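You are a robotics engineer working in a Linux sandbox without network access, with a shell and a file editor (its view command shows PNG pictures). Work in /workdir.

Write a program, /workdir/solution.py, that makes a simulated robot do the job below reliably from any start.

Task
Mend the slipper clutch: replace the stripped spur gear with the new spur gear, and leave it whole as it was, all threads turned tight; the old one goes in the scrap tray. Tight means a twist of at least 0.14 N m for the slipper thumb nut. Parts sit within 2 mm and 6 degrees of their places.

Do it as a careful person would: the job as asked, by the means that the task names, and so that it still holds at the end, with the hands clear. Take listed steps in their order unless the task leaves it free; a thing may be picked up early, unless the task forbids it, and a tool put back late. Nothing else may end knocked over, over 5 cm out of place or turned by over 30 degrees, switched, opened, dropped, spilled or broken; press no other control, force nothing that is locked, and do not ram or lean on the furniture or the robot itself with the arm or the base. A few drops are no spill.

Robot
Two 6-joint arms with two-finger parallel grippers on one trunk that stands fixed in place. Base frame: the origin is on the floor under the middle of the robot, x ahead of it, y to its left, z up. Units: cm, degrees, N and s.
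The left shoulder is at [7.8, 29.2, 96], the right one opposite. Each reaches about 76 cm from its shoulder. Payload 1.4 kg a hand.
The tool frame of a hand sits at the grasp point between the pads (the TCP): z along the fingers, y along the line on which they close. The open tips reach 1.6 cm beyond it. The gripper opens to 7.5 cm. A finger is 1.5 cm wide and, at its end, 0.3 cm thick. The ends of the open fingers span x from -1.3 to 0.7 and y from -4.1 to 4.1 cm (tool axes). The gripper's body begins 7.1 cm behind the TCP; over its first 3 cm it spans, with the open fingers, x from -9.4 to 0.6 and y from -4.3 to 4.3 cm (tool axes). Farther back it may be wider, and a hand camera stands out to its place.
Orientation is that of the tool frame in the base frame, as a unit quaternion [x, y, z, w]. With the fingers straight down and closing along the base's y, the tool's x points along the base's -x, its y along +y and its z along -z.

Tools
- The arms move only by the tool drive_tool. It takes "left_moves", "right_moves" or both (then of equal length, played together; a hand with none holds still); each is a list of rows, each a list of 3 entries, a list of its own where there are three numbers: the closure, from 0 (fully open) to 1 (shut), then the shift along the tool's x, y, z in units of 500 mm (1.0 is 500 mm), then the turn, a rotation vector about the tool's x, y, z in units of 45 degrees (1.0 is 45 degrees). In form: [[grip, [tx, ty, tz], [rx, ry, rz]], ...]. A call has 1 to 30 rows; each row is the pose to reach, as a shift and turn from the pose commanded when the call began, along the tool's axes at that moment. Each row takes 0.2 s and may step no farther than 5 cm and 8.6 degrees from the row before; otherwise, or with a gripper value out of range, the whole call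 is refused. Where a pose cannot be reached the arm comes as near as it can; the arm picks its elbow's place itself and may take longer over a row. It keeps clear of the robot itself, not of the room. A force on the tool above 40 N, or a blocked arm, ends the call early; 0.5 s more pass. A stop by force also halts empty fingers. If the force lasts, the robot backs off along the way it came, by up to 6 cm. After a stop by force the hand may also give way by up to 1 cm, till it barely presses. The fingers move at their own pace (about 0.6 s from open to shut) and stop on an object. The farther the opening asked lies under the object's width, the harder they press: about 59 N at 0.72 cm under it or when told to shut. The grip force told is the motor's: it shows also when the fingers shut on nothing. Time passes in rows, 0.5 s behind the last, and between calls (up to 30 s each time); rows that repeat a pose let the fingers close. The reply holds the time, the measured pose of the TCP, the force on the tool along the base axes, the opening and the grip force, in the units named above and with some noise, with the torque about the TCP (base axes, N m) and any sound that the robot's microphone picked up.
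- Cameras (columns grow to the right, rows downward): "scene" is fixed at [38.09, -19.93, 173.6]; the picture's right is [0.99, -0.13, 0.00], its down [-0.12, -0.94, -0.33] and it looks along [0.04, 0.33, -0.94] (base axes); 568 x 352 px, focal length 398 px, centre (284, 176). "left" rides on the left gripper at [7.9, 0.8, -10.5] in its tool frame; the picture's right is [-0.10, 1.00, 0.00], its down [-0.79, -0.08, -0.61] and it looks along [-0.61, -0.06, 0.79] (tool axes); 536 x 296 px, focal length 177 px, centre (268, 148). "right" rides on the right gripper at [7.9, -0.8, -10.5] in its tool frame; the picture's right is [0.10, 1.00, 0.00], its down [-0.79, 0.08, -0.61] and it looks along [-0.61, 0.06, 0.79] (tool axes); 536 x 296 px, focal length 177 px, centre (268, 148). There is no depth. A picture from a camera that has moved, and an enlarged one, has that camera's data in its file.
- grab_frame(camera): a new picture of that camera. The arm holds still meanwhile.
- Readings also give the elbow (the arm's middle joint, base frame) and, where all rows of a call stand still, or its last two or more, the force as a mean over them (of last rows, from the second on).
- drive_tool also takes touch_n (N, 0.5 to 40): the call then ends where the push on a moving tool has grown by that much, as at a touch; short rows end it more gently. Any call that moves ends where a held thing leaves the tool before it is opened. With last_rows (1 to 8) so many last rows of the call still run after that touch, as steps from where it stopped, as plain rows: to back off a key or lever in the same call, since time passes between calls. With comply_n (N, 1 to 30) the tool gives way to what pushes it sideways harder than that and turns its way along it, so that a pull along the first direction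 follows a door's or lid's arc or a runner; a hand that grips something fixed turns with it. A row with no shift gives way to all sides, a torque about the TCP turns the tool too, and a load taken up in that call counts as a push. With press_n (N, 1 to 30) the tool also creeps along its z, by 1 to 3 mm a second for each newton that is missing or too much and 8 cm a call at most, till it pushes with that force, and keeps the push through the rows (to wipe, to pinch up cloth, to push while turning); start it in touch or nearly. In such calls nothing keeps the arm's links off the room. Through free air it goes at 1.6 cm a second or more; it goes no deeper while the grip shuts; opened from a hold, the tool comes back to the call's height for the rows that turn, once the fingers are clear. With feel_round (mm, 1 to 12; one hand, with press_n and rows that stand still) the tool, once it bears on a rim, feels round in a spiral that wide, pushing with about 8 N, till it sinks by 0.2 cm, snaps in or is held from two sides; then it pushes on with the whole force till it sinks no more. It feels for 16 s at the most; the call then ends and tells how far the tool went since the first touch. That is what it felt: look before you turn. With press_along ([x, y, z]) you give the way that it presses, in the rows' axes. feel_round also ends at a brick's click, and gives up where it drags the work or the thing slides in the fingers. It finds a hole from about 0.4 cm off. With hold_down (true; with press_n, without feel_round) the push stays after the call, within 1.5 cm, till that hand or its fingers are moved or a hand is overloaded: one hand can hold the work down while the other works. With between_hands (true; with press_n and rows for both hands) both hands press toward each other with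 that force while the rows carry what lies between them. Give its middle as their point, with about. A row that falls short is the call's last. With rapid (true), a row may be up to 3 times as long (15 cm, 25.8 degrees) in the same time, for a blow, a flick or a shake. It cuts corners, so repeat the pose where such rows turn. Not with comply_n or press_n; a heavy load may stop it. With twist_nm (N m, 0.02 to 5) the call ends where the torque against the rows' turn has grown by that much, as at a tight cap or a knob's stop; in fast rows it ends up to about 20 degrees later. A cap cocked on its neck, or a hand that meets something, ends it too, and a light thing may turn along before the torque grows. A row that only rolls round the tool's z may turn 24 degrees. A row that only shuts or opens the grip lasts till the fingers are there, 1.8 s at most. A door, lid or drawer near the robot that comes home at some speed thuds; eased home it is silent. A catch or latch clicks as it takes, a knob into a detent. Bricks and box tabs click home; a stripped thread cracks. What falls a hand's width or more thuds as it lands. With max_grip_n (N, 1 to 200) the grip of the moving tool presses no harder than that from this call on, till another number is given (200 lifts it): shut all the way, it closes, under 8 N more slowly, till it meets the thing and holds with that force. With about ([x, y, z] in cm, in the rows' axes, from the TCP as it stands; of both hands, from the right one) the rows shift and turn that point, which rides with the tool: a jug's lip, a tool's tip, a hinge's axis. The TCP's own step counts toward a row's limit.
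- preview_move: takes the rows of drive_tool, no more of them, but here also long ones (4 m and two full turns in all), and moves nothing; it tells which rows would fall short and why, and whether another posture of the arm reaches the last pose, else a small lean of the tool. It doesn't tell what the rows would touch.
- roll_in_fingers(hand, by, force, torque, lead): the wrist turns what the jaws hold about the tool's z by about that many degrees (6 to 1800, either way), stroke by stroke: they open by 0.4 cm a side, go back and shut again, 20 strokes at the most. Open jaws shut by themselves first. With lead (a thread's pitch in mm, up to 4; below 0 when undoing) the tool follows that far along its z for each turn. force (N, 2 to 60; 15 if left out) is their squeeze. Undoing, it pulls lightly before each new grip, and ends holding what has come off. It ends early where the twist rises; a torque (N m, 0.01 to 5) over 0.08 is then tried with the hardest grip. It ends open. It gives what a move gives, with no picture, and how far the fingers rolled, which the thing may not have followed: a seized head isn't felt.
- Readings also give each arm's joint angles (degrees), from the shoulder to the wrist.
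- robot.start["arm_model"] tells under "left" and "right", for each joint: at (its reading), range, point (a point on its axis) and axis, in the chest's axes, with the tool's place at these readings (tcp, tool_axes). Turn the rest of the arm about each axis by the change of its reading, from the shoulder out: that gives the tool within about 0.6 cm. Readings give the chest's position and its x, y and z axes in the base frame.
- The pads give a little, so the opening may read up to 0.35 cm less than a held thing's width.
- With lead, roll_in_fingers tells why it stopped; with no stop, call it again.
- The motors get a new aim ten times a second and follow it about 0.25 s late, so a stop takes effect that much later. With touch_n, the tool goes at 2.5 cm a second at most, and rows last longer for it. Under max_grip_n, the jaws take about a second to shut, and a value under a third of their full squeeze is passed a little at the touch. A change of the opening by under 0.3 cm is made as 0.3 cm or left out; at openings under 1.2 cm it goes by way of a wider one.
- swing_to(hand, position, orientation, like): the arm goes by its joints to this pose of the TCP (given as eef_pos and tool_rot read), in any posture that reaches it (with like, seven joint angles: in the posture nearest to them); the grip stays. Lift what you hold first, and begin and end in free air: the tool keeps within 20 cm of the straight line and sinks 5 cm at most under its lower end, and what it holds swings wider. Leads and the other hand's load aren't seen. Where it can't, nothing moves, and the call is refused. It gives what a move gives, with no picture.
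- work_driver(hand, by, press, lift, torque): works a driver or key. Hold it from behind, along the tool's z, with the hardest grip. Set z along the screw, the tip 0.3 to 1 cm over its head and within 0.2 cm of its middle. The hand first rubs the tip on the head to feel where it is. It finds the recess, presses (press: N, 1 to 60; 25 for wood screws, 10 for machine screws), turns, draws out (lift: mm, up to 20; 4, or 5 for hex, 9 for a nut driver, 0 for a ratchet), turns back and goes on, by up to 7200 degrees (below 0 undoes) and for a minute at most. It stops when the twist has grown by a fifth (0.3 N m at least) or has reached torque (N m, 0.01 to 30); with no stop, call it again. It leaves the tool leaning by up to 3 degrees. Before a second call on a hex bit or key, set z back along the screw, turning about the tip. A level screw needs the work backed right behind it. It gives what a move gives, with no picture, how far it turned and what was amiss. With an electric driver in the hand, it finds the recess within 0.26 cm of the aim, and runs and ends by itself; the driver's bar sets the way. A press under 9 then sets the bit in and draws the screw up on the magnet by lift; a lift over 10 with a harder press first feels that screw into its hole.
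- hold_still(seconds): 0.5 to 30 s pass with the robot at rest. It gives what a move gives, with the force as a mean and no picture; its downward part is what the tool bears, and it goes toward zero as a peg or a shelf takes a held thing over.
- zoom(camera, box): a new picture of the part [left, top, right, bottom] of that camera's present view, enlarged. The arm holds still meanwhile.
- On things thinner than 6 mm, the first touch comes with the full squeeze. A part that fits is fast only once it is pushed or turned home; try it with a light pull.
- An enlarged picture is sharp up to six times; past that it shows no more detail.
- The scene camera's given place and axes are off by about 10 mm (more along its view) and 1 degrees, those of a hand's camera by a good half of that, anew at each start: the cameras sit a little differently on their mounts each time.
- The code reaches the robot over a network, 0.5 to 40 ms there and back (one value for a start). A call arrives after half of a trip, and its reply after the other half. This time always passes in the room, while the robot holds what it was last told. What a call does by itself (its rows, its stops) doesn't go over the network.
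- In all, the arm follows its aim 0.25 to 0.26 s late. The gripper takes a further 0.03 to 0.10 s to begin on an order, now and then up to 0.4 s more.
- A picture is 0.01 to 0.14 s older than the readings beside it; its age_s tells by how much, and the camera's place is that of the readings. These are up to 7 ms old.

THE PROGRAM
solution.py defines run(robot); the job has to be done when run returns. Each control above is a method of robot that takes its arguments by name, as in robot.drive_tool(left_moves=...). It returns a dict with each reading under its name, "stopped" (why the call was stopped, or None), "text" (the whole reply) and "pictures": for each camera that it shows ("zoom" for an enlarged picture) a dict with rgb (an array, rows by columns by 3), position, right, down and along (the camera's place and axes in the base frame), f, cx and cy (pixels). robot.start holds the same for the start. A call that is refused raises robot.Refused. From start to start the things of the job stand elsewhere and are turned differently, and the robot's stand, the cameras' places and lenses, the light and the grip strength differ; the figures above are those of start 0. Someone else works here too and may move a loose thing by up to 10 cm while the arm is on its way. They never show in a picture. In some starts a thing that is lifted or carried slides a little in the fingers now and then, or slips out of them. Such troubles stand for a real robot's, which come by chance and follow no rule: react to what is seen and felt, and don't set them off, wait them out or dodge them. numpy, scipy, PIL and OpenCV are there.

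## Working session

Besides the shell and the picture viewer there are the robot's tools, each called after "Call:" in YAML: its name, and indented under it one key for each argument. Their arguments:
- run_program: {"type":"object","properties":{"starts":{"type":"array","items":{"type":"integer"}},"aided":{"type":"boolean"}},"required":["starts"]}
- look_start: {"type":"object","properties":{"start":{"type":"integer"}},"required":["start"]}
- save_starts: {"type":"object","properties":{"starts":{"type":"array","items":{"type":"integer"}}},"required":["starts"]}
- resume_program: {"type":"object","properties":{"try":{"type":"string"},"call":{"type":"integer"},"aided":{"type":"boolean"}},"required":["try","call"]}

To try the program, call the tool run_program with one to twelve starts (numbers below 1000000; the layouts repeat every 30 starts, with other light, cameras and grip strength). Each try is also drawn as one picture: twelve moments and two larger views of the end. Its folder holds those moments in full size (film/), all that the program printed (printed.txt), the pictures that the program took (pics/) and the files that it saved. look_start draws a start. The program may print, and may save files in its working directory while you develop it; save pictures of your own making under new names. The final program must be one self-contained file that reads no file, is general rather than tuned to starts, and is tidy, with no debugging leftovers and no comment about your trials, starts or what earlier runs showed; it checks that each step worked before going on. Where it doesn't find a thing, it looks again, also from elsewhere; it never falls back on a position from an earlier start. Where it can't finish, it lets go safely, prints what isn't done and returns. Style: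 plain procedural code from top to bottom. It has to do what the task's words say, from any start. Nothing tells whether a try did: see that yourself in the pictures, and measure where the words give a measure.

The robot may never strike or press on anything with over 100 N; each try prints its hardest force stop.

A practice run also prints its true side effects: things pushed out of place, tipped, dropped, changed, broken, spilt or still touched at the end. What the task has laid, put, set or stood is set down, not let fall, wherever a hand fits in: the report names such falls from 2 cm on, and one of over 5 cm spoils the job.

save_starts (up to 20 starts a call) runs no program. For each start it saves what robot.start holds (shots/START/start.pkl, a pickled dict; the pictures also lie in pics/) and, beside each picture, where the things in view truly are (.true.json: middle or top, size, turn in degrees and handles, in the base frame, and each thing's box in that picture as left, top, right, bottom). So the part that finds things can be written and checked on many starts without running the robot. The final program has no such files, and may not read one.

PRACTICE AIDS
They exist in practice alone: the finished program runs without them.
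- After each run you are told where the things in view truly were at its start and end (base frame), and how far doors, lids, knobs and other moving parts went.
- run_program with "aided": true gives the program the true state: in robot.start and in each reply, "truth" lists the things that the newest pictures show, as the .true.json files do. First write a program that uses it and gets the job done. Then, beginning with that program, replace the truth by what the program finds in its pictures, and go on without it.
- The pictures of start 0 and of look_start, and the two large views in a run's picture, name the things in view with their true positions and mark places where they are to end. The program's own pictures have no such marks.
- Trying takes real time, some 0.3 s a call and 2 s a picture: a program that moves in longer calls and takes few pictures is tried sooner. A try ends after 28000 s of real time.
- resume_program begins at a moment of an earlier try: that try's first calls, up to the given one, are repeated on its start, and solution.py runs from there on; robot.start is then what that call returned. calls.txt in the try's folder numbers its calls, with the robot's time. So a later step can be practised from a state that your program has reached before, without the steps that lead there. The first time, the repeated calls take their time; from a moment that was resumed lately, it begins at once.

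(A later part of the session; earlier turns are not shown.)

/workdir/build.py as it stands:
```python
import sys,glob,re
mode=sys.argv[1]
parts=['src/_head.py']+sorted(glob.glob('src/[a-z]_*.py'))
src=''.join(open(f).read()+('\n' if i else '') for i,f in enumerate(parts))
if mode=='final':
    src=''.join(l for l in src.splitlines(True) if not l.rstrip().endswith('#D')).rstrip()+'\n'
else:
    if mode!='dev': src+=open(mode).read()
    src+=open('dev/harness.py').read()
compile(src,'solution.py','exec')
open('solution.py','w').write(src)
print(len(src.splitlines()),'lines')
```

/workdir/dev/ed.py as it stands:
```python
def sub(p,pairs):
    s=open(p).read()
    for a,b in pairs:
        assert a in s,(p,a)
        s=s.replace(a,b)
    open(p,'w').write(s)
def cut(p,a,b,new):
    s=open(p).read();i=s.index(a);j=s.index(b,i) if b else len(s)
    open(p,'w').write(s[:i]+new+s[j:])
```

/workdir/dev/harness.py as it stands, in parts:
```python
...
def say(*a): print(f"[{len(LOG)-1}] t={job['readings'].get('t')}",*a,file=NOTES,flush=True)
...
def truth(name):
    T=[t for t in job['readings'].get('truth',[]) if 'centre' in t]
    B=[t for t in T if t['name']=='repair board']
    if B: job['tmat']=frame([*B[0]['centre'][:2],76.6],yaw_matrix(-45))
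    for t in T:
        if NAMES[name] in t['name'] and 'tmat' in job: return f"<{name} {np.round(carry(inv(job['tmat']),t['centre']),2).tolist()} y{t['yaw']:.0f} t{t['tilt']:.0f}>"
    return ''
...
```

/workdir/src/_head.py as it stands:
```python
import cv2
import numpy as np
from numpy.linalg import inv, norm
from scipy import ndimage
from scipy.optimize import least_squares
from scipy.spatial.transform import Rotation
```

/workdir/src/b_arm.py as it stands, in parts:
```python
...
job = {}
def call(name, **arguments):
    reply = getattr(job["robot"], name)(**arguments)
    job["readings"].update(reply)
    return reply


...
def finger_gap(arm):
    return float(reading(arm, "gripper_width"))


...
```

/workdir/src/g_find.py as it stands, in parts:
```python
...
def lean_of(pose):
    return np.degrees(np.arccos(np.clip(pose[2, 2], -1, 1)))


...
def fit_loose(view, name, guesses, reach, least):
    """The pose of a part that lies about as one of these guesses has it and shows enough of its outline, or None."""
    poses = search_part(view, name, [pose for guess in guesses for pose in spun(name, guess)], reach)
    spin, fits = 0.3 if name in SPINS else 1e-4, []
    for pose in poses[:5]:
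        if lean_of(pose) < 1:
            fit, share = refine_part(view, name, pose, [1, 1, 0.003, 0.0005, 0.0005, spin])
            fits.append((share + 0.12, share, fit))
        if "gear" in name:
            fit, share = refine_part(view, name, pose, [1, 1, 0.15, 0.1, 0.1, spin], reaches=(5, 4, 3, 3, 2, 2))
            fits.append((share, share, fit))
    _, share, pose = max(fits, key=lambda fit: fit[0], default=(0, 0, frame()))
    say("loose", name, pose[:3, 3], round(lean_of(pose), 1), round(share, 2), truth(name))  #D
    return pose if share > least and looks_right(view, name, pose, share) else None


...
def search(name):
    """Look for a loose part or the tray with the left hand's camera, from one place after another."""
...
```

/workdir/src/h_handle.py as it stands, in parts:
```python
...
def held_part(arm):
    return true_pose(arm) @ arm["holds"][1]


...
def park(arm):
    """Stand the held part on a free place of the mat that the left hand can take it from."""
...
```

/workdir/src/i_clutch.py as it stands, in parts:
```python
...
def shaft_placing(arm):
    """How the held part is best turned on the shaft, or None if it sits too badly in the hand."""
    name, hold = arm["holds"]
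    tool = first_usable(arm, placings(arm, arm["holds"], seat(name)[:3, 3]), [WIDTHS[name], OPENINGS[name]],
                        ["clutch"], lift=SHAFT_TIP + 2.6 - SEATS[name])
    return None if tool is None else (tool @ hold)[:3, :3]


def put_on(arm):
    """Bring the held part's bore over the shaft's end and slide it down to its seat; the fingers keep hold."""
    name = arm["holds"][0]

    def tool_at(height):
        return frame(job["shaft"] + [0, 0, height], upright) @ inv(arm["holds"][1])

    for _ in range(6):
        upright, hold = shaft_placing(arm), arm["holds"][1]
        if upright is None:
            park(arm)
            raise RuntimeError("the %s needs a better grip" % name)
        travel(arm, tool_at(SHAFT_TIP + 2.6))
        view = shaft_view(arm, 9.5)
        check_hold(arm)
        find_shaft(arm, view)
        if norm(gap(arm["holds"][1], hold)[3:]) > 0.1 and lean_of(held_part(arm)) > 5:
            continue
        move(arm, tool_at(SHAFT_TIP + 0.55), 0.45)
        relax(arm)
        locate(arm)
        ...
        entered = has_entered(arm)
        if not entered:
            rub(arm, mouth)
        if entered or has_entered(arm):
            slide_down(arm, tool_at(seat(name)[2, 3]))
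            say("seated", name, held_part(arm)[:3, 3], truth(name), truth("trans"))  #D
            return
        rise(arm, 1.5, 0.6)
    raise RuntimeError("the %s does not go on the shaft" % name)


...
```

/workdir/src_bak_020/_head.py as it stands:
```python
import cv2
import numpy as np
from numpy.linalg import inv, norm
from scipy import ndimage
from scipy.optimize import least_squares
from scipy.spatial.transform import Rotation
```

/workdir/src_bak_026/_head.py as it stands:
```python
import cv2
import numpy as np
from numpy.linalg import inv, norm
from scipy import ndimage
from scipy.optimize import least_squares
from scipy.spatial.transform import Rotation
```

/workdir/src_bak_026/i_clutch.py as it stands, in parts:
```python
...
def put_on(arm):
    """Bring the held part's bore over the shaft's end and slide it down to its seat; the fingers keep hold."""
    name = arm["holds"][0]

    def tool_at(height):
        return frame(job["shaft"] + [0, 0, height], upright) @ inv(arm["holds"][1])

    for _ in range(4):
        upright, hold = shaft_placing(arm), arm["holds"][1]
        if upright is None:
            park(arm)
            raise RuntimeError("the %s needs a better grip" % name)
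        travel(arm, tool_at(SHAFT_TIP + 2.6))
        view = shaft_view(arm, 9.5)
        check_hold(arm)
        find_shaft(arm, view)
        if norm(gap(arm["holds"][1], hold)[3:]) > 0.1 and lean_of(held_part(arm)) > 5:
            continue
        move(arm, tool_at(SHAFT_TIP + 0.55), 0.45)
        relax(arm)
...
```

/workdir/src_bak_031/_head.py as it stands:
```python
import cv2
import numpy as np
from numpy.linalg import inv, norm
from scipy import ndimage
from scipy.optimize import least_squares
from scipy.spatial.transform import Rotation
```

```bash
cd /workdir; for s in 34 38 51; do echo "--- $s"; grep -B6 SETBACK runs/033_start$s/notes.txt | grep -v "locate left \[" | cut -c1-220; done; grep -h pull runs/033_*/notes.txt | cut -c1-60
```

```text
--- 34
[321] t=445.0 on shaft plate [0.032 1.02  7.3  ] 0.66 <plate [0.0, 0.99, 7.9] y-45 t0>
[321] t=445.0 on shaft spring [0.042 1.021 8.45 ] 0.71 <spring [0.0, 0.99, 9.1] y-39 t0>
[321] t=445.0 height spring 0.01 0.0
[321] t=445.0 ===== screw the thumb nut tight
[326] t=450.5 loose nut [-5.013 -8.056  0.   ] 0.0 0.04 <nut [-12.37, -3.18, 0.5] y-7 t0>
[326] t=450.5 SETBACK the nut is not where it was <nut [-12.37, -3.18, 0.5] y-7 t0>
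--- 38
[184] t=318.5 loose new gear [  5.528 -13.077  -0.079] 36.3 0.87 <new gear [5.52, -13.29, 0.3] y-140 t36>
[186] t=323.2 approach 0 [ 0.096  0.015 -0.336]
[189] t=327.2 approach 1 [-0.049 -0.016 -0.367]
[192] t=331.2 approach 2 [ 0.121  0.14  -0.348]
[193] t=333.9 closed new gear 0.0 <new gear [5.87, -11.24, 0.9] y-120 t16>
[193] t=333.9 SETBACK the fingers missed the new gear <new gear [5.87, -11.24, 0.9] y-120 t16>
--
[317] t=458.7 on shaft plate [0.016 0.967 7.3  ] 0.69 <plate [-0.0, 0.99, 7.9] y-45 t0>
[317] t=458.7 on shaft spring [-0.019  1.014  8.45 ] 0.7 <spring [-0.0, 0.99, 9.1] y-35 t0>
[317] t=458.7 height spring -0.02 0.06
[317] t=458.7 ===== screw the thumb nut tight
[322] t=463.6 loose nut [-9.699  8.453  0.   ] 0.0 0.07 <nut [-5.23, 6.08, 0.5] y-6 t0>
[322] t=463.6 SETBACK the nut is not where it was <nut [-5.23, 6.08, 0.5] y-6 t0>
--- 51
[309] t=432.9 hold new gear [0.383 0.    2.068] slid 0.043 tipped 0.7 0.95 [ 0.109  1.063 10.843] <new gear [0.35, 1.2, 11.1] y161 t1>
[309] t=432.9 plunge [0.068 0.059 0.133] [-6.7  2.4  0.8] <new gear [0.35, 1.2, 11.1] y161 t1>
[312] t=438.7 hold new gear [0.383 0.    2.068] slid 0.044 tipped 0.8 0.95 [ 0.116  1.072 10.845] <new gear [0.35, 1.2, 11.1] y161 t1>
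[312] t=438.7 plunge [0.076 0.068 0.135] [ 3.8 -1.5  5.7] <new gear [0.35, 1.2, 11.1] y161 t1>
[313] t=440.4 SETBACK the new gear does not go on the shaft <new gear [0.35, 1.2, 12.4] y161 t1>
--
[490] t=613.0 on shaft spring [0.624 1.353 8.45 ] 0.65 <spring [0.07, 1.06, 9.8] y-47 t0>
[490] t=613.0 height spring 0.77 0.02
[490] t=613.0 on shaft spring [0.624 1.353 8.45 ] 0.65 <spring [0.07, 1.06, 9.8] y-47 t0>
[490] t=613.0 height spring 0.77 0.02
[490] t=613.0 on shaft spring [0.085 1.054 9.17 ] 0.76 <spring [0.07, 1.06, 9.8] y-47 t0>
[490] t=613.0 height spring 0.78 0.03
[490] t=613.0 SETBACK the spring is not on its seat <spring [0.07, 1.06, 9.8] y-47 t0>
[91] t=219.1 pull 0.66 0.01 [-0.2 -0.5 -2.5] <nut [0.0, 0.99
[97] t=217.5 pull 0.66 0.0 [ 0.3  0.2 -1.7] <nut [0.0, 0.99,
[91] t=211.7 pull 0.69 0.01 [ 0.9  0.6 -2.1] <nut [-0.07, 1.
[94] t=211.5 pull 0.67 0.01 [ 0.1  0.  -2.9] <nut [-0.0, 0.9
[94] t=214.1 pull 0.68 0.0 [ 0.1  0.5 -2.5] <nut [-0.07, 0.9
[91] t=209.9 pull 0.38 0.01 [-5.1  2.3 -1.7] <nut [0.07, 1.0
[91] t=213.2 pull 0.87 0.02 [-2.7  1.4 -2.4] <nut [-0.0, 0.9
[94] t=213.2 pull 0.81 0.02 [ 0.2 -0.2 -1.8] <nut [-0.0, 0.9
[91] t=234.6 pull 0.62 0.0 [-2.5  2.8 -0.9] <nut [0.07, 1.06
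[91] t=217.3 pull 0.9 0.0 [-3.   1.8 -0.7] <nut [0.21, 1.06,
[91] t=208.4 pull 0.74 0.0 [ 0.3  0.  -3.1] <nut [0.0, 0.99,
[97] t=231.4 pull 0.76 0.01 [-5.2  2.5 -0.5] <nut [0.14, 0.9
```

```bash
cd /workdir && sed -n '/put on the new gear/,/put the outer plate back/p' runs/033_start51/notes.txt | grep -vE " line " | cut -c1-200 | head -90
```

```text
[182] t=319.5 ===== put on the new gear
[186] t=323.9 locate left [-0.16   0.26   0.054 -0.005 -0.113  0.404]
[187] t=323.9 loose new gear [12.311 -9.396  0.212] 0.3 0.97 <new gear [12.37, -9.4, 0.4] y149 t0>
[189] t=326.8 approach 0 [ 0.152 -0.085  0.314]
[192] t=330.7 approach 1 [-0.116 -0.054 -0.361]
[195] t=334.5 approach 2 [-0.108 -0.019 -0.271]
[196] t=335.9 closed new gear 5.12 <new gear [12.52, -9.4, 0.4] y144 t0>
[197] t=335.9 locate left [ 0.098 -0.149  0.022 -0.025 -0.173 -0.151]
[198] t=335.9 grip fit [-0.084  0.008 -0.001] 0.7268518518518519
[200] t=337.8 hold new gear [0.383 0.    2.068] slid 0.034 tipped 0.3 0.94 [12.355 -9.37   3.241] <new gear [12.66, -9.4, 3.4] y144 t0>
[203] t=340.7 locate left [ 0.069 -0.15  -0.101 -0.124  0.101 -0.191]
[205] t=340.7 hold new gear [0.383 0.    2.068] slid 0.035 tipped 0.4 0.93 [-0.389  0.601 12.934] <new gear [-0.14, 0.71, 13.2] y162 t1>
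[205] t=340.7 on shaft shaft [ 0.019  0.996 -0.   ] 0.74 <shaft [-0.0, 0.99, 6.1] y-45 t0>
[208] t=343.4 locate left [-0.018  0.063  0.06   0.093  0.05   0.143]
[210] t=344.8 locate left [ 0.037 -0.014 -0.    -0.086 -0.221 -0.014]
[212] t=346.6 locate left [-0.028  0.009  0.089  0.139  0.051  0.026]
[213] t=346.6 hold new gear [0.383 0.    2.068] slid 0.036 tipped 0.5 0.94 [ 0.1    1.02  10.864] <new gear [0.28, 1.13, 11.1] y161 t1>
[213] t=346.6 plunge [0.08  0.024 0.154] [-6.6  1.9  1.5] <new gear [0.28, 1.13, 11.1] y161 t1>
[215] t=352.4 locate left [ 0.025 -0.029  0.016  0.029 -0.009 -0.089]
[216] t=352.4 hold new gear [0.383 0.    2.068] slid 0.034 tipped 0.5 0.95 [ 0.32   1.174 10.866] <new gear [0.49, 1.34, 11.1] y161 t1>
[216] t=352.4 plunge [0.301 0.179 0.156] [-5.2  1.8  2.2] <new gear [0.49, 1.34, 11.1] y161 t1>
[220] t=355.0 locate left [-0.137  0.183 -0.182 -0.191  0.043  0.212]
[222] t=355.0 hold new gear [0.383 0.    2.068] slid 0.035 tipped 0.5 0.94 [-0.05   1.052 12.854] <new gear [0.21, 1.2, 13.1] y162 t1>
[222] t=355.0 on shaft shaft [ 0.021  0.992 -0.   ] 0.76 <shaft [-0.0, 0.99, 6.1] y-45 t0>
[225] t=357.7 locate left [ 0.033 -0.006  0.046  0.069 -0.1   -0.039]
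[228] t=360.5 locate left [ 0.013 -0.023  0.059  0.022  0.026 -0.1  ]
[230] t=362.3 locate left [-0.024  0.04   0.099  0.081 -0.117  0.203]
[231] t=362.3 hold new gear [0.383 0.    2.068] slid 0.039 tipped 0.7 0.94 [ 0.031  0.939 10.852] <new gear [0.21, 1.06, 11.1] y161 t1>
[231] t=362.3 plunge [ 0.009 -0.053  0.142] [-9.3  2.8  1.3] <new gear [0.21, 1.06, 11.1] y161 t1>
[233] t=368.0 locate left [ 0.08  -0.143 -0.016  0.024  0.134 -0.233]
[234] t=368.0 hold new gear [0.383 0.    2.068] slid 0.039 tipped 0.7 0.93 [ 0.032  0.954 10.852] <new gear [0.28, 1.13, 11.1] y161 t1>
[234] t=368.0 plunge [ 0.011 -0.038  0.142] [-4.8  0.8  5.5] <new gear [0.28, 1.13, 11.1] y161 t1>
[238] t=370.7 locate left [ 0.033 -0.03  -0.145 -0.006  0.057 -0.068]
[240] t=370.7 hold new gear [0.383 0.    2.068] slid 0.039 tipped 0.7 0.94 [ 0.01   0.966 13.075] <new gear [0.21, 1.06, 13.3] y161 t1>
[240] t=370.7 on shaft shaft [ 0.022  0.987 -0.   ] 0.75 <shaft [-0.0, 0.99, 6.1] y-45 t0>
[243] t=373.6 locate left [-0.081  0.084 -0.019 -0.112  0.015  0.255]
[246] t=376.4 locate left [ 0.077 -0.067  0.063 -0.021 -0.103 -0.256]
[248] t=377.8 locate left [-0.058  0.034 -0.021 -0.066  0.063  0.115]
[250] t=379.6 locate left [-0.015  0.071  0.094  0.073 -0.135 -0.012]
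[251] t=379.6 hold new gear [0.383 0.    2.068] slid 0.04 tipped 0.7 0.93 [-0.019  1.014 10.85 ] <new gear [0.21, 1.2, 11.1] y162 t1>
[251] t=379.6 plunge [-0.041  0.027  0.14 ] [-9.5  1.8  0.9] <new gear [0.21, 1.2, 11.1] y162 t1>
[253] t=385.6 locate left [-0.011 -0.007 -0.037 -0.109  0.102  0.1  ]
[254] t=385.6 hold new gear [0.383 0.    2.068] slid 0.042 tipped 0.6 0.92 [-0.029  1.032 10.85 ] <new gear [0.21, 1.2, 11.1] y162 t2>
[254] t=385.6 plunge [-0.051  0.045  0.14 ] [ 4.5 -0.7  5. ] <new gear [0.21, 1.2, 11.1] y162 t2>
[258] t=388.4 locate left [-0.022  0.047 -0.158 -0.182  0.106  0.053]
[260] t=388.4 hold new gear [0.383 0.    2.068] slid 0.04 tipped 0.7 0.93 [-0.227  0.959 12.869] <new gear [0.0, 1.13, 13.2] y162 t1>
[260] t=388.4 on shaft shaft [-0.034  0.967 -0.   ] 0.73 <shaft [-0.0, 0.99, 6.1] y-45 t0>
[263] t=391.1 locate left [ 0.1   -0.102  0.099  0.248  0.077 -0.183]
[270] t=399.1 locate left [-0.005 -0.006  0.015 -0.085 -0.149 -0.049]
[272] t=400.9 locate left [-0.051  0.07   0.071  0.073 -0.003  0.104]
[273] t=400.9 hold new gear [0.383 0.    2.068] slid 0.044 tipped 0.8 0.93 [ 0.028  0.953 10.845] <new gear [0.21, 1.06, 11.1] y161 t1>
[273] t=400.9 plunge [ 0.062 -0.013  0.135] [-6.4  1.5  2. ] <new gear [0.21, 1.06, 11.1] y161 t1>
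[275] t=406.7 locate left [-0.029  0.032  0.036  0.084  0.037  0.158]
[276] t=406.7 hold new gear [0.383 0.    2.068] slid 0.043 tipped 0.7 0.94 [ 0.203  1.095 10.845] <new gear [0.42, 1.27, 11.1] y161 t1>
[276] t=406.7 plunge [0.237 0.128 0.135] [-2.6  0.2  2.6] <new gear [0.42, 1.27, 11.1] y161 t1>
[280] t=409.4 locate left [ 0.11  -0.144 -0.173  0.026  0.118 -0.345]
[282] t=409.4 hold new gear [0.383 0.    2.068] slid 0.041 tipped 0.8 0.96 [ 0.065  0.999 13.063] <new gear [0.28, 1.13, 13.3] y161 t1>
[282] t=409.4 on shaft shaft [ 0.025  0.989 -0.   ] 0.75 <shaft [-0.0, 0.99, 6.1] y-45 t0>
[285] t=412.4 locate left [-0.036 -0.035  0.07  -0.132 -0.025  0.041]
[287] t=413.8 locate left [-0.014  0.097  0.001 -0.052 -0.12   0.091]
[289] t=415.6 locate left [-0.021  0.051  0.059  0.123 -0.039  0.135]
[290] t=415.6 hold new gear [0.383 0.    2.068] slid 0.043 tipped 0.8 0.95 [ 0.121  1.109 10.85 ] <new gear [0.35, 1.2, 11.1] y162 t1>
[290] t=415.6 plunge [0.097 0.12  0.14 ] [4.  0.  5.4] <new gear [0.35, 1.2, 11.1] y162 t1>
[292] t=421.3 locate left [ 0.027 -0.057  0.039  0.178  0.07  -0.056]
[293] t=421.3 hold new gear [0.383 0.    2.068] slid 0.043 tipped 0.8 0.93 [ 0.147  1.132 10.847] <new gear [0.42, 1.27, 11.1] y162 t2>
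[293] t=421.3 plunge [0.122 0.143 0.137] [-5.2  1.3  3.3] <new gear [0.42, 1.27, 11.1] y162 t2>
[297] t=424.2 locate left [-0.068  0.157 -0.125 -0.214  0.024  0.147]
[299] t=424.2 hold new gear [0.383 0.    2.068] slid 0.043 tipped 0.8 0.96 [ 0.085  1.145 13.233] <new gear [0.28, 1.27, 13.5] y162 t1>
[299] t=424.2 on shaft shaft [ 0.041  1.004 -0.   ] 0.75 <shaft [-0.0, 0.99, 6.1] y-45 t0>
[302] t=427.1 locate left [ 0.015 -0.073 -0.008 -0.019  0.01  -0.126]
[306] t=431.1 locate left [ 0.005  0.016  0.023 -0.097 -0.052 -0.005]
[308] t=432.9 locate left [-0.023  0.013  0.097  0.13  -0.099  0.099]
[309] t=432.9 hold new gear [0.383 0.    2.068] slid 0.043 tipped 0.7 0.95 [ 0.109  1.063 10.843] <new gear [0.35, 1.2, 11.1] y161 t1>
[309] t=432.9 plunge [0.068 0.059 0.133] [-6.7  2.4  0.8] <new gear [0.35, 1.2, 11.1] y161 t1>
[311] t=438.7 locate left [ 0.015 -0.043 -0.028  0.05   0.031 -0.008]
[312] t=438.7 hold new gear [0.383 0.    2.068] slid 0.044 tipped 0.8 0.95 [ 0.116  1.072 10.845] <new gear [0.35, 1.2, 11.1] y161 t1>
[312] t=438.7 plunge [0.076 0.068 0.135] [ 3.8 -1.5  5.7] <new gear [0.35, 1.2, 11.1] y161 t1>
[313] t=440.4 SETBACK the new gear does not go on the shaft <new gear [0.35, 1.2, 12.4] y161 t1>
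[316] t=441.4 locate left [ 0.091 -0.144 -0.139 -0.051  0.149 -0.222]
[318] t=441.4 hold new gear [0.383 0.    2.068] slid 0.044 tipped 0.8 0.92 [ 0.005  0.915 12.905] <new gear [0.21, 1.06, 13.1] y161 t1>
[318] t=441.4 on shaft shaft [ 0.021  0.992 -0.   ] 0.74 <shaft [-0.0, 0.99, 6.1] y-45 t0>
[321] t=444.0 locate left [-0.018  0.062  0.088 -0.011 -0.064  0.048]
[324] t=446.7 locate left [ 0.017 -0.023 -0.    -0.006 -0.021  0.046]
[326] t=448.5 locate left [-0.089  0.161  0.097  0.172 -0.06   0.166]
[327] t=448.5 hold new gear [0.383 0.    2.068] slid 0.044 tipped 0.8 0.92 [ 0.074  0.97  10.844] <new gear [0.28, 1.13, 11.1] y162 t2>
[327] t=448.5 plunge [ 0.053 -0.023  0.134] [-8.9  2.4  1.6] <new gear [0.28, 1.13, 11.1] y162 t2>
[329] t=454.3 locate left [ 0.042 -0.055 -0.015 -0.055 -0.092 -0.094]
[330] t=454.3 hold new gear [0.383 0.    2.068] slid 0.044 tipped 0.8 0.94 [ 0.096  0.998 10.848] <new gear [0.28, 1.13, 11.1] y162 t2>
[330] t=454.3 plunge [0.075 0.005 0.138] [-9.2  2.2  0.6] <new gear [0.28, 1.13, 11.1] y162 t2>
[334] t=457.1 locate left [-0.064  0.041 -0.136 -0.215  0.065  0.14 ]
```

```bash
cd /workdir && cat > /tmp/sh.py <<'E'
import re,glob,collections,numpy as np
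np.set_printoptions(precision=2,suppress=True)
for f in sorted(glob.glob('runs/027_*/notes.txt')+glob.glob('runs/031_*/notes.txt')+glob.glob('runs/033_*/notes.txt')):
    n=0;last=None
    for l in open(f):
        m=re.search(r'loose (.*?gear) \[(.*?)\] (\S+) (\S+) (?:<.*?\[(.*?)\])?',l)
        if m:
            p=np.array(m[2].split(),float)
            if 0<float(m[3])<8: print(f[5:16],'free fit',m[1],p,m[3],m[4])
        m=re.search(r'hold (.*?) \[(.*?)\] slid.*?\[(.*?)\] <.*?\[(.*?)\]',l)
        if m: last=(m[1],np.array(m[3].split(),float),np.array(m[4].split(','),float))
        m=re.search(r'plunge \[(.*?)\]',l)
        if m:
            p=np.array(m[1].split(),float)
            if p[2]>-0.17 and n<3:
                n+=1;print(f[5:16],'   stuck',last[0],p,'true-believed',(last[2]-last[1])[:2])
E
python3 /tmp/sh.py
```

```text
027_start1/ free fit old gear [15.35  2.76  0.83] 0.9 0.71
027_start12 free fit old gear [14.4   2.98  0.59] 0.2 0.67
027_start15    stuck plate [-0.15 -0.04 -0.07] true-believed [-0.14  0.03]
027_start2/    stuck spring [-0.09 -0.07 -0.13] true-believed [-0.07 -0.09]
027_start5/    stuck spring [ 0.11  0.07 -0.13] true-believed [-0.11 -0.07]
027_start6/    stuck plate [ 0.02 -0.03 -0.15] true-believed [-0.09  0.11]
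031_start17    stuck nut [-0.16  0.01 -0.04] true-believed [ 0.02 -0.01]
031_start20    stuck plate [-0.09 -0.03 -0.03] true-believed [-0.17  0.01]
031_start20    stuck spring [-0.07  0.02 -0.16] true-believed [-0.19 -0.06]
031_start21    stuck new gear [ 0.3   0.14 -0.03] true-believed [0.01 0.04]
031_start21    stuck new gear [ 0.23  0.19 -0.03] true-believed [ 0.09 -0.  ]
031_start21    stuck spring [ 0.11  0.04 -0.05] true-believed [-0.01 -0.07]
031_start23    stuck plate [ 0.1  -0.03 -0.15] true-believed [-0.1   0.05]
031_start27    stuck plate [ 0.03  0.02 -0.16] true-believed [-0.09 -0.08]
031_start7/    stuck plate [ 0.05  0.   -0.17] true-believed [-0.03  0.01]
031_start7/    stuck nut [ 0.06  0.04 -0.08] true-believed [0.07 0.03]
033_start30    stuck spring [-0.03 -0.04 -0.11] true-believed [-0.06 -0.  ]
033_start31 free fit new gear [12.71 -6.79  0.19] 0.6 0.85
033_start32    stuck new gear [-0.17 -0.1  -0.02] true-believed [-0.04  0.02]
033_start32    stuck plate [ 0.01  0.   -0.14] true-believed [-0.01 -0.03]
033_start32    stuck nut [-0.11 -0.06 -0.17] true-believed [ 0.01 -0.03]
033_start34    stuck spring [-0.12 -0.04 -0.15] true-believed [-0.12 -0.05]
033_start34    stuck spring [ 0.26  0.18 -0.15] true-believed [-0.08 -0.14]
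033_start38    stuck plate [ 0.01  0.03 -0.15] true-believed [-0.07  0.04]
033_start38    stuck spring [-0.14 -0.07 -0.03] true-believed [0.06 0.01]
033_start43    stuck new gear [-0.   -0.03 -0.15] true-believed [-0.22 -0.05]
033_start48    stuck plate [-0.1  -0.01 -0.03] true-believed [-0.03  0.02]
033_start48    stuck spring [-0.15 -0.07 -0.08] true-believed [ 0.04 -0.01]
033_start51 free fit new gear [12.31 -9.4   0.21] 0.3 0.97
033_start51    stuck new gear [0.08 0.02 0.15] true-believed [0.18 0.11]
033_start51    stuck new gear [0.3  0.18 0.16] true-believed [0.17 0.17]
033_start51    stuck new gear [ 0.01 -0.05  0.14] true-believed [0.18 0.12]
```

```bash
cd /workdir && cat > /tmp/e3.py <<'E'
import sys; sys.path.insert(0,'dev')
from ed import *
sub('src/g_find.py',[
('''            fits.append((share, share, fit))
''','''            fits += [(share, share, fit)] if lean_of(fit) > 6 else []
''')])
sub('src/i_clutch.py',[
('''    for _ in range(6):
        upright, hold = shaft_placing(arm), arm["holds"][1]
        if upright is None:
            park(arm)
            raise RuntimeError("the %s needs a better grip" % name)
''','''    for _ in range(4):
        upright, hold = shaft_placing(arm), arm["holds"][1]
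        if upright is None:
            break
'''),
('''    raise RuntimeError("the %s does not go on the shaft" % name)''','''    park(arm)
    raise RuntimeError("the %s does not go on the shaft as it is held" % name)''')])
E
python3 /tmp/e3.py; cat src/c_vision.py
```

```text
# ---------------------------------------------------------------- pictures

def make_view(picture):
    """A picture with its lens data and the camera pose that the motors claim."""
    axes = np.array([picture["right"], picture["down"], picture["along"]], float).T
    u, _, vt = np.linalg.svd(axes)
    rgb = np.asarray(picture["rgb"])[..., :3]
    return {"rgb": rgb, "f": picture["f"], "centre": np.array([picture["cx"], picture["cy"]], float),
            "claimed": frame(picture["position"], u @ vt),
            "soft": cv2.GaussianBlur(16 * np.sqrt(rgb.astype(np.float32) + 6), (0, 0), 0.8)}


def project(view, points, camera=None):
    local = carry(inv(view["pose"] if camera is None else camera), points)
    return view["centre"] + view["f"] * local[..., :2] / np.maximum(local[..., 2:], 0.1)


def on_level(view, pixels, height):
    """Where the rays through these pixels meet the level plane at this height."""
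    flat = (np.asarray(pixels, float) - view["centre"]) / view["f"]
    rays = np.concatenate([flat, np.ones_like(flat[..., :1])], -1) @ view["pose"][:3, :3].T
    eye = view["pose"][:3, 3]
    return eye + rays * (height - eye[2]) / np.minimum(rays[..., 2:], -1e-3)


def sample(image, pixels):
    """Image values at a two-dimensional array of pixel places."""
    grid = (pixels - 0.5).astype(np.float32)
    return cv2.remap(image, grid[..., 0], grid[..., 1], cv2.INTER_LINEAR, borderMode=cv2.BORDER_REPLICATE)


def in_picture(view, pixels, margin=2):
    rows, columns = view["rgb"].shape[:2]
    return np.all((pixels > margin) & (pixels < np.array([columns, rows]) - margin), -1)


def colour_mask(view, name):
    """The pixels of one colour. "bluish" is the mat with its bright lines, "mat" its ground alone."""
    smooth = cv2.GaussianBlur(view["rgb"].astype(np.float32), (0, 0), 1.0) + 1
    r, g, b = smooth[..., 0], smooth[..., 1], smooth[..., 2]
    bluish = (b > 1.08 * r) & (g > 1.04 * r) & (r > 0.36 * b) & (g > 0.6 * b) & (b > 0.93 * g) & (b > 35)
    mat = bluish & (b > 1.22 * r) & (g > 1.14 * r) & (b > 60)
    level = np.percentile(g[mat], 70) if mat.sum() > 500 else 180.0
    low, high = smooth.min(-1), smooth.max(-1)
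    return {"bluish": bluish, "mat": mat & (g > 0.5 * level),
            "nut": (r < 0.42 * b) & (g < 0.68 * b) & (b > 40),
            "plate": (b < 0.42 * r) & (g > 0.55 * r) & (g < 1.02 * r) & (r > 45),
            "spring": (g > 1.35 * r) & (g > 1.15 * b) & (g > 25),
            "tray": (g < 0.52 * r) & (b < 0.58 * r) & (r > 50),
            "new gear": (low > 0.8 * high) & (low > min(0.95 * level, 205)) & (r > 0.88 * b),
            "old gear": (low > 0.62 * high) & (high < 0.8 * level) & ~mat}[name]


# ---------------------------------------------------------------- camera pose from the mat's grid

def grid_line_points(view):
    """Rays to the middles of the bright lines on the mat, their directions and their strengths."""
    rgb = view["rgb"]
    light = np.log(rgb[..., 0].astype(np.float32) * 0.6 + rgb[..., 1].astype(np.float32) * 0.4 + 8)
    gx, gy, xx, xy, yy = [ndimage.gaussian_filter(light, 1.2, order=order)
                          for order in ((0, 1), (1, 0), (0, 2), (1, 1), (2, 0))]
    root = np.sqrt((xx - yy) ** 2 / 4 + xy ** 2)
    across, along = (xx + yy) / 2 - root, (xx + yy) / 2 + root
    angle = 0.5 * np.arctan2(2 * xy, xx - yy) + np.pi / 2
    shift = -(gx * np.cos(angle) + gy * np.sin(angle)) / np.minimum(across, -1e-6)
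    du, dv = shift * np.cos(angle), shift * np.sin(angle)
    good = (across < -0.003) & (np.abs(along) < -0.45 * across) & (np.abs(du) < 0.55) & (np.abs(dv) < 0.55)
    good &= ndimage.binary_erosion(colour_mask(view, "bluish"), iterations=3)
    weight = np.maximum(-across, 0) ** 2
    angle = 0.5 * np.arctan2(ndimage.gaussian_filter(weight * np.sin(2 * angle), 1.5),
                             ndimage.gaussian_filter(weight * np.cos(2 * angle), 1.5))[good]
    v, u = np.nonzero(good)
    flat = (np.c_[u + 0.5 + du[good], v + 0.5 + dv[good]] - view["centre"]) / view["f"]
    return np.c_[flat, np.ones(len(u))], np.c_[-np.sin(angle), np.cos(angle), np.zeros(len(u))], -across[good]


def line_bearings(rays, directions, rotation):
    normals = np.cross(rays, directions) @ rotation.T
    return np.arctan2(normals[:, 0], -normals[:, 1])


def square_up(rays, directions, rotation):
    """Turn the camera until the lines run along the mat's axes."""
    for spread in np.radians([8, 8, 5, 5, 3, 3, 2, 2, 2]):
        angles = line_bearings(rays, directions, rotation)
        error = wrap(angles, np.pi / 2)
        slope = np.array([wrap(line_bearings(rays, directions, turn(1e-4 * axis) @ rotation) - angles, np.pi) / 1e-4
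                          for axis in np.eye(3)]).T
        weight = 1 / (1 + (error / spread) ** 2) ** 2 / (1 + 0.3 * np.sum(slope ** 2, 1))
        normal = slope.T @ (slope * weight[:, None]) + 1e-3 * np.eye(3)
        rotation = turn(-np.linalg.solve(normal, slope.T @ (weight * error))) @ rotation
    return rotation


def grid_pose(view, guess, height_doubt=1.5):
    """Camera pose in the mat frame from the 1 cm and 5 cm lines, or None if too few are seen."""
    rays, directions, strength = grid_line_points(view)
    steep = (unit(rays) @ guess[:3, :3].T)[:, 2] < -0.33
    if steep.sum() < 300:
        return None
    rays, directions, strength = rays[steep], directions[steep], strength[steep]
    rotation = square_up(rays, directions, guess[:3, :3])
    angles = line_bearings(rays, directions, rotation)
    straight = np.abs(wrap(angles, np.pi / 2)) < np.radians(7)
    rays, strength = rays[straight], strength[straight]
    family = (np.abs(wrap(angles[straight], np.pi)) < np.pi / 4).astype(int)
    if min(family.sum(), (1 - family).sum()) < 100:
        return None
    each = np.arange(len(rays))
    world = rays @ rotation.T
    spots = world[:, :2] / -world[:, 2:]
    spread = np.sum((spots - np.median(spots, 0)) ** 2, 1)
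    weight = np.exp(-spread * guess[2, 3] ** 2 / 98)
    heights = guess[2, 3] + np.arange(-height_doubt, height_doubt, 0.03)
    waves = [np.exp(2j * np.pi * np.outer(heights, spots[family == k, k])) @ weight[family == k] for k in (0, 1)]
    best = np.argmax(np.abs(waves[0]) + np.abs(waves[1]))
    place = np.r_[[-np.angle(wave[best]) / (2 * np.pi) for wave in waves], heights[best]]
    for width, span in ((0.15, 7), (0.12, 10), (0.08, 15), (0.05, 30), (0.03, 50), (0.03, 50), (0.02, 50), (0.02, 50)):
        world = rays @ rotation.T
        spots = world[:, :2] / -world[:, 2:]
        cross = spots[each, family]
        error = wrap(place[family] + place[2] * cross, 1.0)
        slope = np.zeros((len(rays), 6))
        slope[each, family] = 1
        slope[:, 2] = cross
        for k in range(3):
            moved = np.cross(np.eye(3)[k], world)
            slope[:, 3 + k] = place[2] * (moved[each, family] + cross * moved[:, 2]) / -world[:, 2]
        weight = np.exp(-spread * place[2] ** 2 / (2 * span ** 2)) / (1 + (error / width) ** 2) ** 2
        weight /= 1 + np.sum(spots ** 2, 1)
        normal = slope.T @ (slope * weight[:, None]) + 1e-6 * np.eye(6)
        step = -np.linalg.solve(normal, slope.T @ (weight * error))
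        place, rotation = place + step[:3], turn(step[3:]) @ rotation
    fits = np.abs(error) < 0.08
    if fits.mean() < 0.65 or 0.03 * np.sqrt(np.diag(inv(normal))[:3].max()) > 0.06:
        return None
    number = np.round(place[family] + place[2] * cross).astype(int) % 5
    for k in (0, 1):
        bold = np.array([strength[fits & (family == k) & (number == j)].sum()
                         / (np.sum(fits & (family == k) & (number == j)) + 20) for j in range(5)])
        clear = np.sort(bold)[-1] > 1.4 * np.sort(bold)[-2]
        place[k] = guess[k, 3] + wrap(place[k] - np.argmax(bold) - guess[k, 3], 5 if clear else 1)
    return frame(place, rotation)


# ---------------------------------------------------------------- fitting outlines to edges

def outline_pixels(view, outline, camera=None):
    """Pixels and unit normals of an outline given as points and tangents."""
    points, tangents = outline
    pixels = project(view, points, camera)
    along = unit(project(view, points + 0.01 * tangents, camera) - pixels)
    return pixels, np.c_[-along[:, 1], along[:, 0]]


def edge_offsets(view, pixels, normals, reach):
    """For each pixel, how far along its normal the nearest strong edge lies, and its strength."""
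    steps = np.arange(-reach - 1, reach + 1.01, 0.5)
    strip = sample(view["soft"], pixels[:, None] + steps[None, :, None] * normals[:, None])
    slope = np.linalg.norm(strip[:, 2:] - strip[:, :-2], axis=2) / np.sqrt(3)
    steps = steps[1:-1]
    peaks = (slope[:, 1:-1] >= slope[:, :-2]) & (slope[:, 1:-1] >= slope[:, 2:])
    liking = peaks * np.sqrt(slope[:, 1:-1]) * np.exp(-0.5 * (steps[1:-1] / reach) ** 2)
    best, each = np.argmax(liking, 1) + 1, np.arange(len(pixels))
    before, top, after = slope[each, best - 1], slope[each, best], slope[each, best + 1]
    fine = np.clip(0.5 * (before - after) / np.minimum(before - 2 * top + after, -1e-6), -0.5, 0.5)
    return steps[best] + 0.5 * fine, top * peaks.any(1) * in_picture(view, pixels)


def edge_map(view, pixels, normals, reach):
    """How well an outline lies on edges, for every shift of up to reach pixels."""
    pad = reach + 1
    gx, gy = [np.pad(cv2.Sobel(view["soft"], cv2.CV_32F, *order) / 8, ((pad, pad), (pad, pad), (0, 0)))
              for order in ((1, 0), (0, 1))]
    xx, xy, yy = (gx * gx).mean(2), (gx * gy).mean(2), (gy * gy).mean(2)
    score = np.zeros((2 * reach + 1, 2 * reach + 1), np.float32)
    seen = in_picture(view, pixels, 0)
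    for (u, v), (a, b) in zip(pixels[seen].astype(int), normals[seen]):
        cut = np.s_[v + 1:v + 2 * reach + 2, u + 1:u + 2 * reach + 2]
        across = a * a * xx[cut] + 2 * a * b * xy[cut] + b * b * yy[cut]
        total = xx[cut] + yy[cut]
        score += (across / (total + 1e-3)) ** 4 * total / (total + 12)
    return score / len(pixels)


def best_shift(score):
    score = cv2.GaussianBlur(score, (0, 0), 1.0)
    v, u = np.unravel_index(np.argmax(score), score.shape)
    return np.array([u, v], float) - len(score) // 2, float(score[v, u])


def fit_outline(views, draw, start, doubt, reaches=(5, 3, 2, 2, 1.5), centre=None):
    """Adjust numbers until draw(view, numbers), pixels and normals, lies on edges in all views.

    Returns the numbers and the share of the outline that found its edge.
    """
    numbers, doubt = np.array(start, float), np.asarray(doubt, float)
    centre = numbers.copy() if centre is None else centre
    for reach in reaches:
        slopes, offsets, strengths = [], [], []
        for view in views:
            pixels, normals = draw(view, numbers)
            offset, strength = edge_offsets(view, pixels, normals, reach)
            slopes.append(np.array([np.sum((draw(view, numbers + 1e-4 * axis)[0] - pixels) * normals, 1) / 1e-4
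                                    for axis in np.eye(len(numbers))]).T)
            offsets.append(offset)
            strengths.append(strength)
        slope, offset, strength = np.vstack(slopes), np.concatenate(offsets), np.concatenate(strengths)
        step = np.zeros(len(numbers))
        for width in (reach, reach / 2, reach / 3):
            weight = strength ** 2 / (strength ** 2 + 36) / (1 + ((offset - slope @ step) / width) ** 2) ** 2
            step = np.linalg.solve(slope.T @ (slope * weight[:, None]) + np.diag(doubt ** -2.0),
                                   slope.T @ (weight * offset) + (centre - numbers) / doubt ** 2)
        numbers += step
    return numbers, float(np.mean((strength > 3) & (np.abs(offset - slope @ step) < 0.9)))
```

```bash
cd /workdir && for r in runs/033_* runs/02[0-6]_*; do [ -f $r/notes.txt ] && awk '/ hold /{for(i=1;i<=NF;i++){if($i=="slid")s=$(i+1);if($i=="tipped")t=$(i+1)} if(s>0.1||t>4)print FILENAME,$0}' $r/notes.txt | cut -c6-170; done | head -30; grep -l "slipped" runs/*/printed.txt
```

```text
(no output)
```

```bash
cd /workdir && cat > dev/exp_drop.py <<'E'
_send=send
DROP={'left':None}
def send(arm,aims,**o):
    aims=list(aims)
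    if DROP['left'] is None:
        DROP['rng']=np.random.default_rng(int(abs(job['robot'].start['left_eef_pos'][0]*1000+job['robot'].start['right_eef_pos'][1]*77777))+DROPSEED)
        DROP['left']=int(DROP['rng'].integers(0,160))
    if arm["holds"] and arm["holds"][0] not in job["stack"] and len(aims)>1 and held_part(arm)[2,3]>1.5 and finger_gap(arm)>0.5:
        k=DROP['left']
        if k<len(aims):
            DROP['left']=int(DROP['rng'].integers(40,200))
            if k: _send(arm,aims[:k],**o)
            name=arm["holds"][0];a=truth(name)
            arm["opening"]=finger_gap(arm)+0.7;_send(arm,[arm["aim"]]*2)
            arm["opening"]=0;_send(arm,[arm["aim"]])
            call('grab_frame',camera='scene');b=truth(name)
            if not b: call('grab_frame',camera='left');b=truth(name)
            say('DROP',a,'->',b,finger_gap(arm))
            return _send(arm,aims[k:],**o)
        DROP['left']-=len(aims)
    return _send(arm,aims,**o)
DROPSEED=0
E
python3 build.py dev/exp_drop.py
```

```text
1940 lines
```

Call:
run_program:
  starts: [60,61,62,63,64,65,66,67]
  aided: true

```text
start 60: the program ran to its end; ended at 754 s after 445 calls; force stops 0; side effects: none; picture: runs/034_start60/film.png
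truly, at the start (base frame, cm): new spur gear middle [44.3, -4.8, 77.0], turned -91.0 degrees; outer slipper plate middle [45.0, 13.2, 84.5], turned -45.0 degrees; slipper thumb nut middle [45.0, 13.2, 86.9], turned -45.0 degrees; stripped spur gear middle [45.0, 13.2, 83.5], turned -45.0 degrees; scrap tray top [57.1, 4.0, 77.0], turned -45.0 degrees; transmission middle [43.3, 14.9, 81.9], turned -45.0 degrees; repair board middle [44.3, 12.5, 76.2], turned -45.0 degrees; scrap tray middle [57.1, 4.0, 77.8], turned -45.0 degrees; slipper leaflet middle [65.8, 34.5, 88.3], turned -56.0 degrees
truly, at the end (base frame, cm): new spur gear middle [45.1, 13.2, 83.5], turned -74.0 degrees; outer slipper plate middle [45.1, 13.2, 84.5], turned -47.0 degrees; slipper spring middle [45.1, 13.2, 85.7], turned -49.0 degrees; slipper thumb nut middle [45.1, 13.2, 86.9], turned -62.0 degrees; stripped spur gear middle [57.6, 3.5, 77.4], turned 18.0 degrees; scrap tray top [57.4, 3.8, 77.0], turned -47.0 degrees; transmission middle [43.4, 14.9, 81.9], turned -45.0 degrees; repair board middle [44.3, 12.5, 76.2], turned -45.0 degrees; slipper leaflet middle [65.8, 34.5, 88.3], turned -56.0 degrees
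Setback: the old gear slipped out of the fingers
Setback: the spring is not on its seat
The nut holds against a twist of 0.24 N m.

start 61: the program ran to its end; ended at 737 s after 443 calls; force stops 0; side effects: none; picture: runs/034_start61/film.png
truly, at the start (base frame, cm): new spur gear middle [52.2, -5.0, 77.0], turned 128.0 degrees; outer slipper plate middle [48.6, 9.7, 84.5], turned -45.0 degrees; slipper thumb nut middle [48.6, 9.7, 86.9], turned -45.0 degrees; stripped spur gear middle [48.6, 9.7, 83.5], turned -45.0 degrees; scrap tray top [60.6, 0.5, 77.0], turned -45.0 degrees; transmission middle [46.9, 11.4, 81.9], turned -45.0 degrees; repair board middle [47.9, 9.0, 76.2], turned -45.0 degrees; scrap tray middle [60.6, 0.5, 77.8], turned -45.0 degrees; slipper leaflet middle [68.5, 27.7, 88.3], turned -54.0 degrees
truly, at the end (base frame, cm): new spur gear middle [48.6, 9.7, 83.5], turned 86.0 degrees; outer slipper plate middle [48.6, 9.7, 84.5], turned -46.0 degrees; slipper spring middle [48.6, 9.7, 85.7], turned -41.0 degrees; slipper thumb nut middle [48.6, 9.7, 86.9], turned -59.0 degrees; stripped spur gear middle [60.2, 0.5, 77.4], turned -8.0 degrees; scrap tray top [60.4, 0.4, 77.0], turned -45.0 degrees; transmission middle [46.9, 11.4, 81.9], turned -45.0 degrees; repair board middle [47.9, 9.0, 76.2], turned -45.0 degrees; slipper leaflet middle [68.5, 27.7, 88.3], turned -54.0 degrees
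Setback: the old gear slipped out of the fingers
Setback: the plate slipped out of the fingers
The nut holds against a twist of 0.24 N m.

start 62: the program ran to its end; ended at 719 s after 443 calls; force stops 0; side effects: none; picture: runs/034_start62/film.png
truly, at the start (base frame, cm): new spur gear middle [47.9, 12.0, 77.0], turned 145.0 degrees; outer slipper plate middle [52.1, 20.3, 84.5], turned -45.0 degrees; slipper thumb nut middle [52.1, 20.3, 86.9], turned -45.0 degrees; stripped spur gear middle [52.1, 20.3, 83.5], turned -45.0 degrees; scrap tray top [64.1, 11.1, 77.0], turned -45.0 degrees; transmission middle [50.4, 22.0, 81.9], turned -45.0 degrees; repair board middle [51.4, 19.6, 76.2], turned -45.0 degrees
truly, at the end (base frame, cm): inner slipper plate middle [52.1, 20.3, 82.7], turned -50.0 degrees; new spur gear middle [52.1, 20.3, 83.5], turned 140.0 degrees; outer slipper plate middle [52.1, 20.3, 84.5], turned -48.0 degrees; slipper spring middle [52.1, 20.3, 85.7], turned -54.0 degrees; slipper thumb nut middle [52.1, 20.3, 86.9], turned -57.0 degrees; stripped spur gear middle [63.8, 11.2, 77.4], turned -41.0 degrees; scrap tray top [64.1, 11.1, 77.0], turned -45.0 degrees; transmission middle [50.4, 22.0, 81.9], turned -45.0 degrees; repair board middle [51.4, 19.6, 76.2], turned -45.0 degrees
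Setback: the new gear slipped out of the fingers
Setback: the plate slipped out of the fingers
The nut holds against a twist of 0.26 N m.

start 63: the program ran to its end; ended at 680 s after 419 calls; force stops 0; side effects: none; picture: runs/034_start63/film.png
truly, at the start (base frame, cm): new spur gear middle [31.5, 10.0, 77.0], turned -51.0 degrees; outer slipper plate middle [41.5, 16.8, 84.5], turned -45.0 degrees; slipper thumb nut middle [41.5, 16.8, 86.9], turned -45.0 degrees; stripped spur gear middle [41.5, 16.8, 83.5], turned -45.0 degrees; scrap tray top [53.5, 7.6, 77.0], turned -45.0 degrees; transmission middle [39.8, 18.5, 81.9], turned -45.0 degrees; repair board middle [40.8, 16.1, 76.2], turned -45.0 degrees; scrap tray middle [53.5, 7.6, 77.8], turned -45.0 degrees; slipper leaflet middle [62.9, 37.4, 88.3], turned -52.0 degrees
truly, at the end (base frame, cm): new spur gear middle [41.6, 16.7, 83.5], turned -41.0 degrees; outer slipper plate middle [41.6, 16.7, 84.5], turned -44.0 degrees; slipper spring middle [41.6, 16.7, 85.7], turned -46.0 degrees; slipper thumb nut middle [41.6, 16.7, 86.9], turned -60.0 degrees; stripped spur gear middle [53.5, 7.4, 77.4], turned -25.0 degrees; scrap tray top [53.6, 7.6, 77.0], turned -45.0 degrees; transmission middle [39.9, 18.5, 81.9], turned -45.0 degrees; repair board middle [40.8, 16.0, 76.2], turned -45.0 degrees; slipper leaflet middle [62.9, 37.4, 88.3], turned -52.0 degrees; scrap tray middle [53.6, 7.6, 77.8], turned -45.0 degrees
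Setback: the plate slipped out of the fingers
Setback: the plate slipped out of the fingers
The nut holds against a twist of 0.25 N m.

start 64: the program ran to its end; ended at 701 s after 432 calls; force stops 0; side effects: none; picture: runs/034_start64/film.png
truly, at the start (base frame, cm): inner slipper plate middle [48.6, 16.8, 82.7], turned -45.0 degrees; new spur gear middle [56.6, 21.8, 77.0], turned 108.0 degrees; outer slipper plate middle [48.6, 16.8, 84.5], turned -45.0 degrees; slipper thumb nut middle [48.6, 16.8, 86.9], turned -45.0 degrees; stripped spur gear middle [48.6, 16.8, 83.5], turned -45.0 degrees; scrap tray top [60.6, 7.6, 77.0], turned -45.0 degrees; transmission middle [46.9, 18.5, 81.9], turned -45.0 degrees; repair board middle [47.9, 16.1, 76.2], turned -45.0 degrees; scrap tray middle [60.6, 7.6, 77.8], turned -45.0 degrees; slipper leaflet middle [68.9, 37.4, 88.3], turned -42.0 degrees
truly, at the end (base frame, cm): inner slipper plate middle [48.6, 16.7, 82.7], turned -50.0 degrees; new spur gear middle [48.6, 16.7, 83.5], turned 122.0 degrees; outer slipper plate middle [48.6, 16.7, 84.5], turned -52.0 degrees; slipper spring middle [48.6, 16.7, 85.7], turned -67.0 degrees; slipper thumb nut middle [48.6, 16.7, 86.9], turned -45.0 degrees; stripped spur gear middle [60.5, 7.6, 77.4], turned -32.0 degrees; scrap tray top [60.6, 7.6, 77.0], turned -45.0 degrees; transmission middle [46.9, 18.5, 81.9], turned -45.0 degrees; repair board middle [47.9, 16.0, 76.2], turned -45.0 degrees
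Setback: the nut slipped out of the fingers
Setback: the new gear slipped out of the fingers
Setback: the nut slipped out of the fingers
The nut holds against a twist of 0.26 N m.

start 65: the program ran to its end; ended at 717 s after 429 calls; force stops 0; side effects: none; picture: runs/034_start65/film.png
truly, at the start (base frame, cm): new spur gear middle [46.8, 1.7, 77.0], turned 116.0 degrees; outer slipper plate middle [52.1, 13.2, 84.5], turned -45.0 degrees; slipper thumb nut middle [52.1, 13.2, 86.9], turned -45.0 degrees; stripped spur gear middle [52.1, 13.2, 83.5], turned -45.0 degrees; scrap tray top [64.1, 4.0, 77.0], turned -45.0 degrees; transmission middle [50.4, 14.9, 81.9], turned -45.0 degrees; repair board middle [51.4, 12.5, 76.2], turned -45.0 degrees; scrap tray middle [64.1, 4.0, 77.8], turned -45.0 degrees
truly, at the end (base frame, cm): new spur gear middle [52.1, 13.2, 83.5], turned 112.0 degrees; outer slipper plate middle [52.1, 13.2, 84.5], turned -46.0 degrees; slipper spring middle [52.1, 13.2, 85.7], turned -51.0 degrees; slipper thumb nut middle [52.1, 13.3, 86.9], turned -62.0 degrees; stripped spur gear middle [64.2, 3.9, 77.4], turned -12.0 degrees; scrap tray top [64.1, 4.0, 77.0], turned -45.0 degrees; transmission middle [50.3, 15.0, 81.9], turned -45.0 degrees; repair board middle [51.4, 12.5, 76.2], turned -45.0 degrees
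Setback: the plate slipped out of the fingers
Setback: the plate slipped out of the fingers
The nut holds against a twist of 0.25 N m.

start 66: the program ran to its end; ended at 785 s after 510 calls; force stops 0; side effects: none; picture: runs/034_start66/film.png
truly, at the start (base frame, cm): new spur gear middle [39.4, -6.9, 77.0], turned -72.0 degrees; outer slipper plate middle [45.0, 6.2, 84.5], turned -45.0 degrees; slipper thumb nut middle [45.0, 6.2, 86.9], turned -45.0 degrees; stripped spur gear middle [45.0, 6.2, 83.5], turned -45.0 degrees; scrap tray top [57.1, -3.0, 77.0], turned -45.0 degrees; transmission middle [43.3, 7.9, 81.9], turned -45.0 degrees; repair board middle [44.3, 5.4, 76.2], turned -45.0 degrees; scrap tray middle [57.1, -3.0, 77.8], turned -45.0 degrees
truly, at the end (base frame, cm): new spur gear middle [45.1, 6.1, 83.5], turned -74.0 degrees; outer slipper plate middle [45.1, 6.1, 84.5], turned -47.0 degrees; slipper spring middle [45.0, 6.2, 85.7], turned -53.0 degrees; slipper thumb nut middle [45.1, 6.1, 86.9], turned 13.0 degrees; stripped spur gear middle [57.0, -3.0, 77.4], turned -148.0 degrees; scrap tray top [57.1, -3.1, 77.0], turned -45.0 degrees; transmission middle [43.4, 7.9, 81.9], turned -45.0 degrees; repair board middle [44.3, 5.4, 76.2], turned -45.0 degrees
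Setback: the old gear slipped out of the fingers
Setback: the spring slipped out of the fingers
Setback: the nut slipped out of the fingers
Setback: the nut slipped out of the fingers
The nut holds against a twist of 0.26 N m.

start 67: the program ran to its end; ended at 766 s after 470 calls; force stops 0; side effects: none; picture: runs/034_start67/film.png
truly, at the start (base frame, cm): new spur gear middle [41.9, 14.2, 77.0], turned 113.0 degrees; outer slipper plate middle [52.1, 20.3, 84.5], turned -45.0 degrees; slipper thumb nut middle [52.1, 20.3, 86.9], turned -45.0 degrees; stripped spur gear middle [52.1, 20.3, 83.5], turned -45.0 degrees; scrap tray top [64.1, 11.1, 77.0], turned -45.0 degrees; transmission middle [50.4, 22.0, 81.9], turned -45.0 degrees; repair board middle [51.4, 19.6, 76.2], turned -45.0 degrees
truly, at the end (base frame, cm): inner slipper plate middle [52.1, 20.3, 82.7], turned -47.0 degrees; new spur gear middle [52.1, 20.3, 83.5], turned 135.0 degrees; outer slipper plate middle [52.1, 20.3, 84.5], turned -49.0 degrees; slipper spring middle [52.1, 20.3, 85.7], turned -45.0 degrees; slipper thumb nut middle [52.1, 20.3, 86.9], turned -52.0 degrees; stripped spur gear middle [64.3, 11.1, 77.4], turned -31.0 degrees; scrap tray top [64.1, 11.1, 77.0], turned -45.0 degrees; transmission middle [50.4, 22.0, 81.9], turned -45.0 degrees; repair board middle [51.4, 19.6, 76.2], turned -45.0 degrees
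Setback: the spring slipped out of the fingers
Setback: the new gear slipped out of the fingers
Setback: the spring slipped out of the fingers
The nut holds against a twist of 0.27 N m.
```

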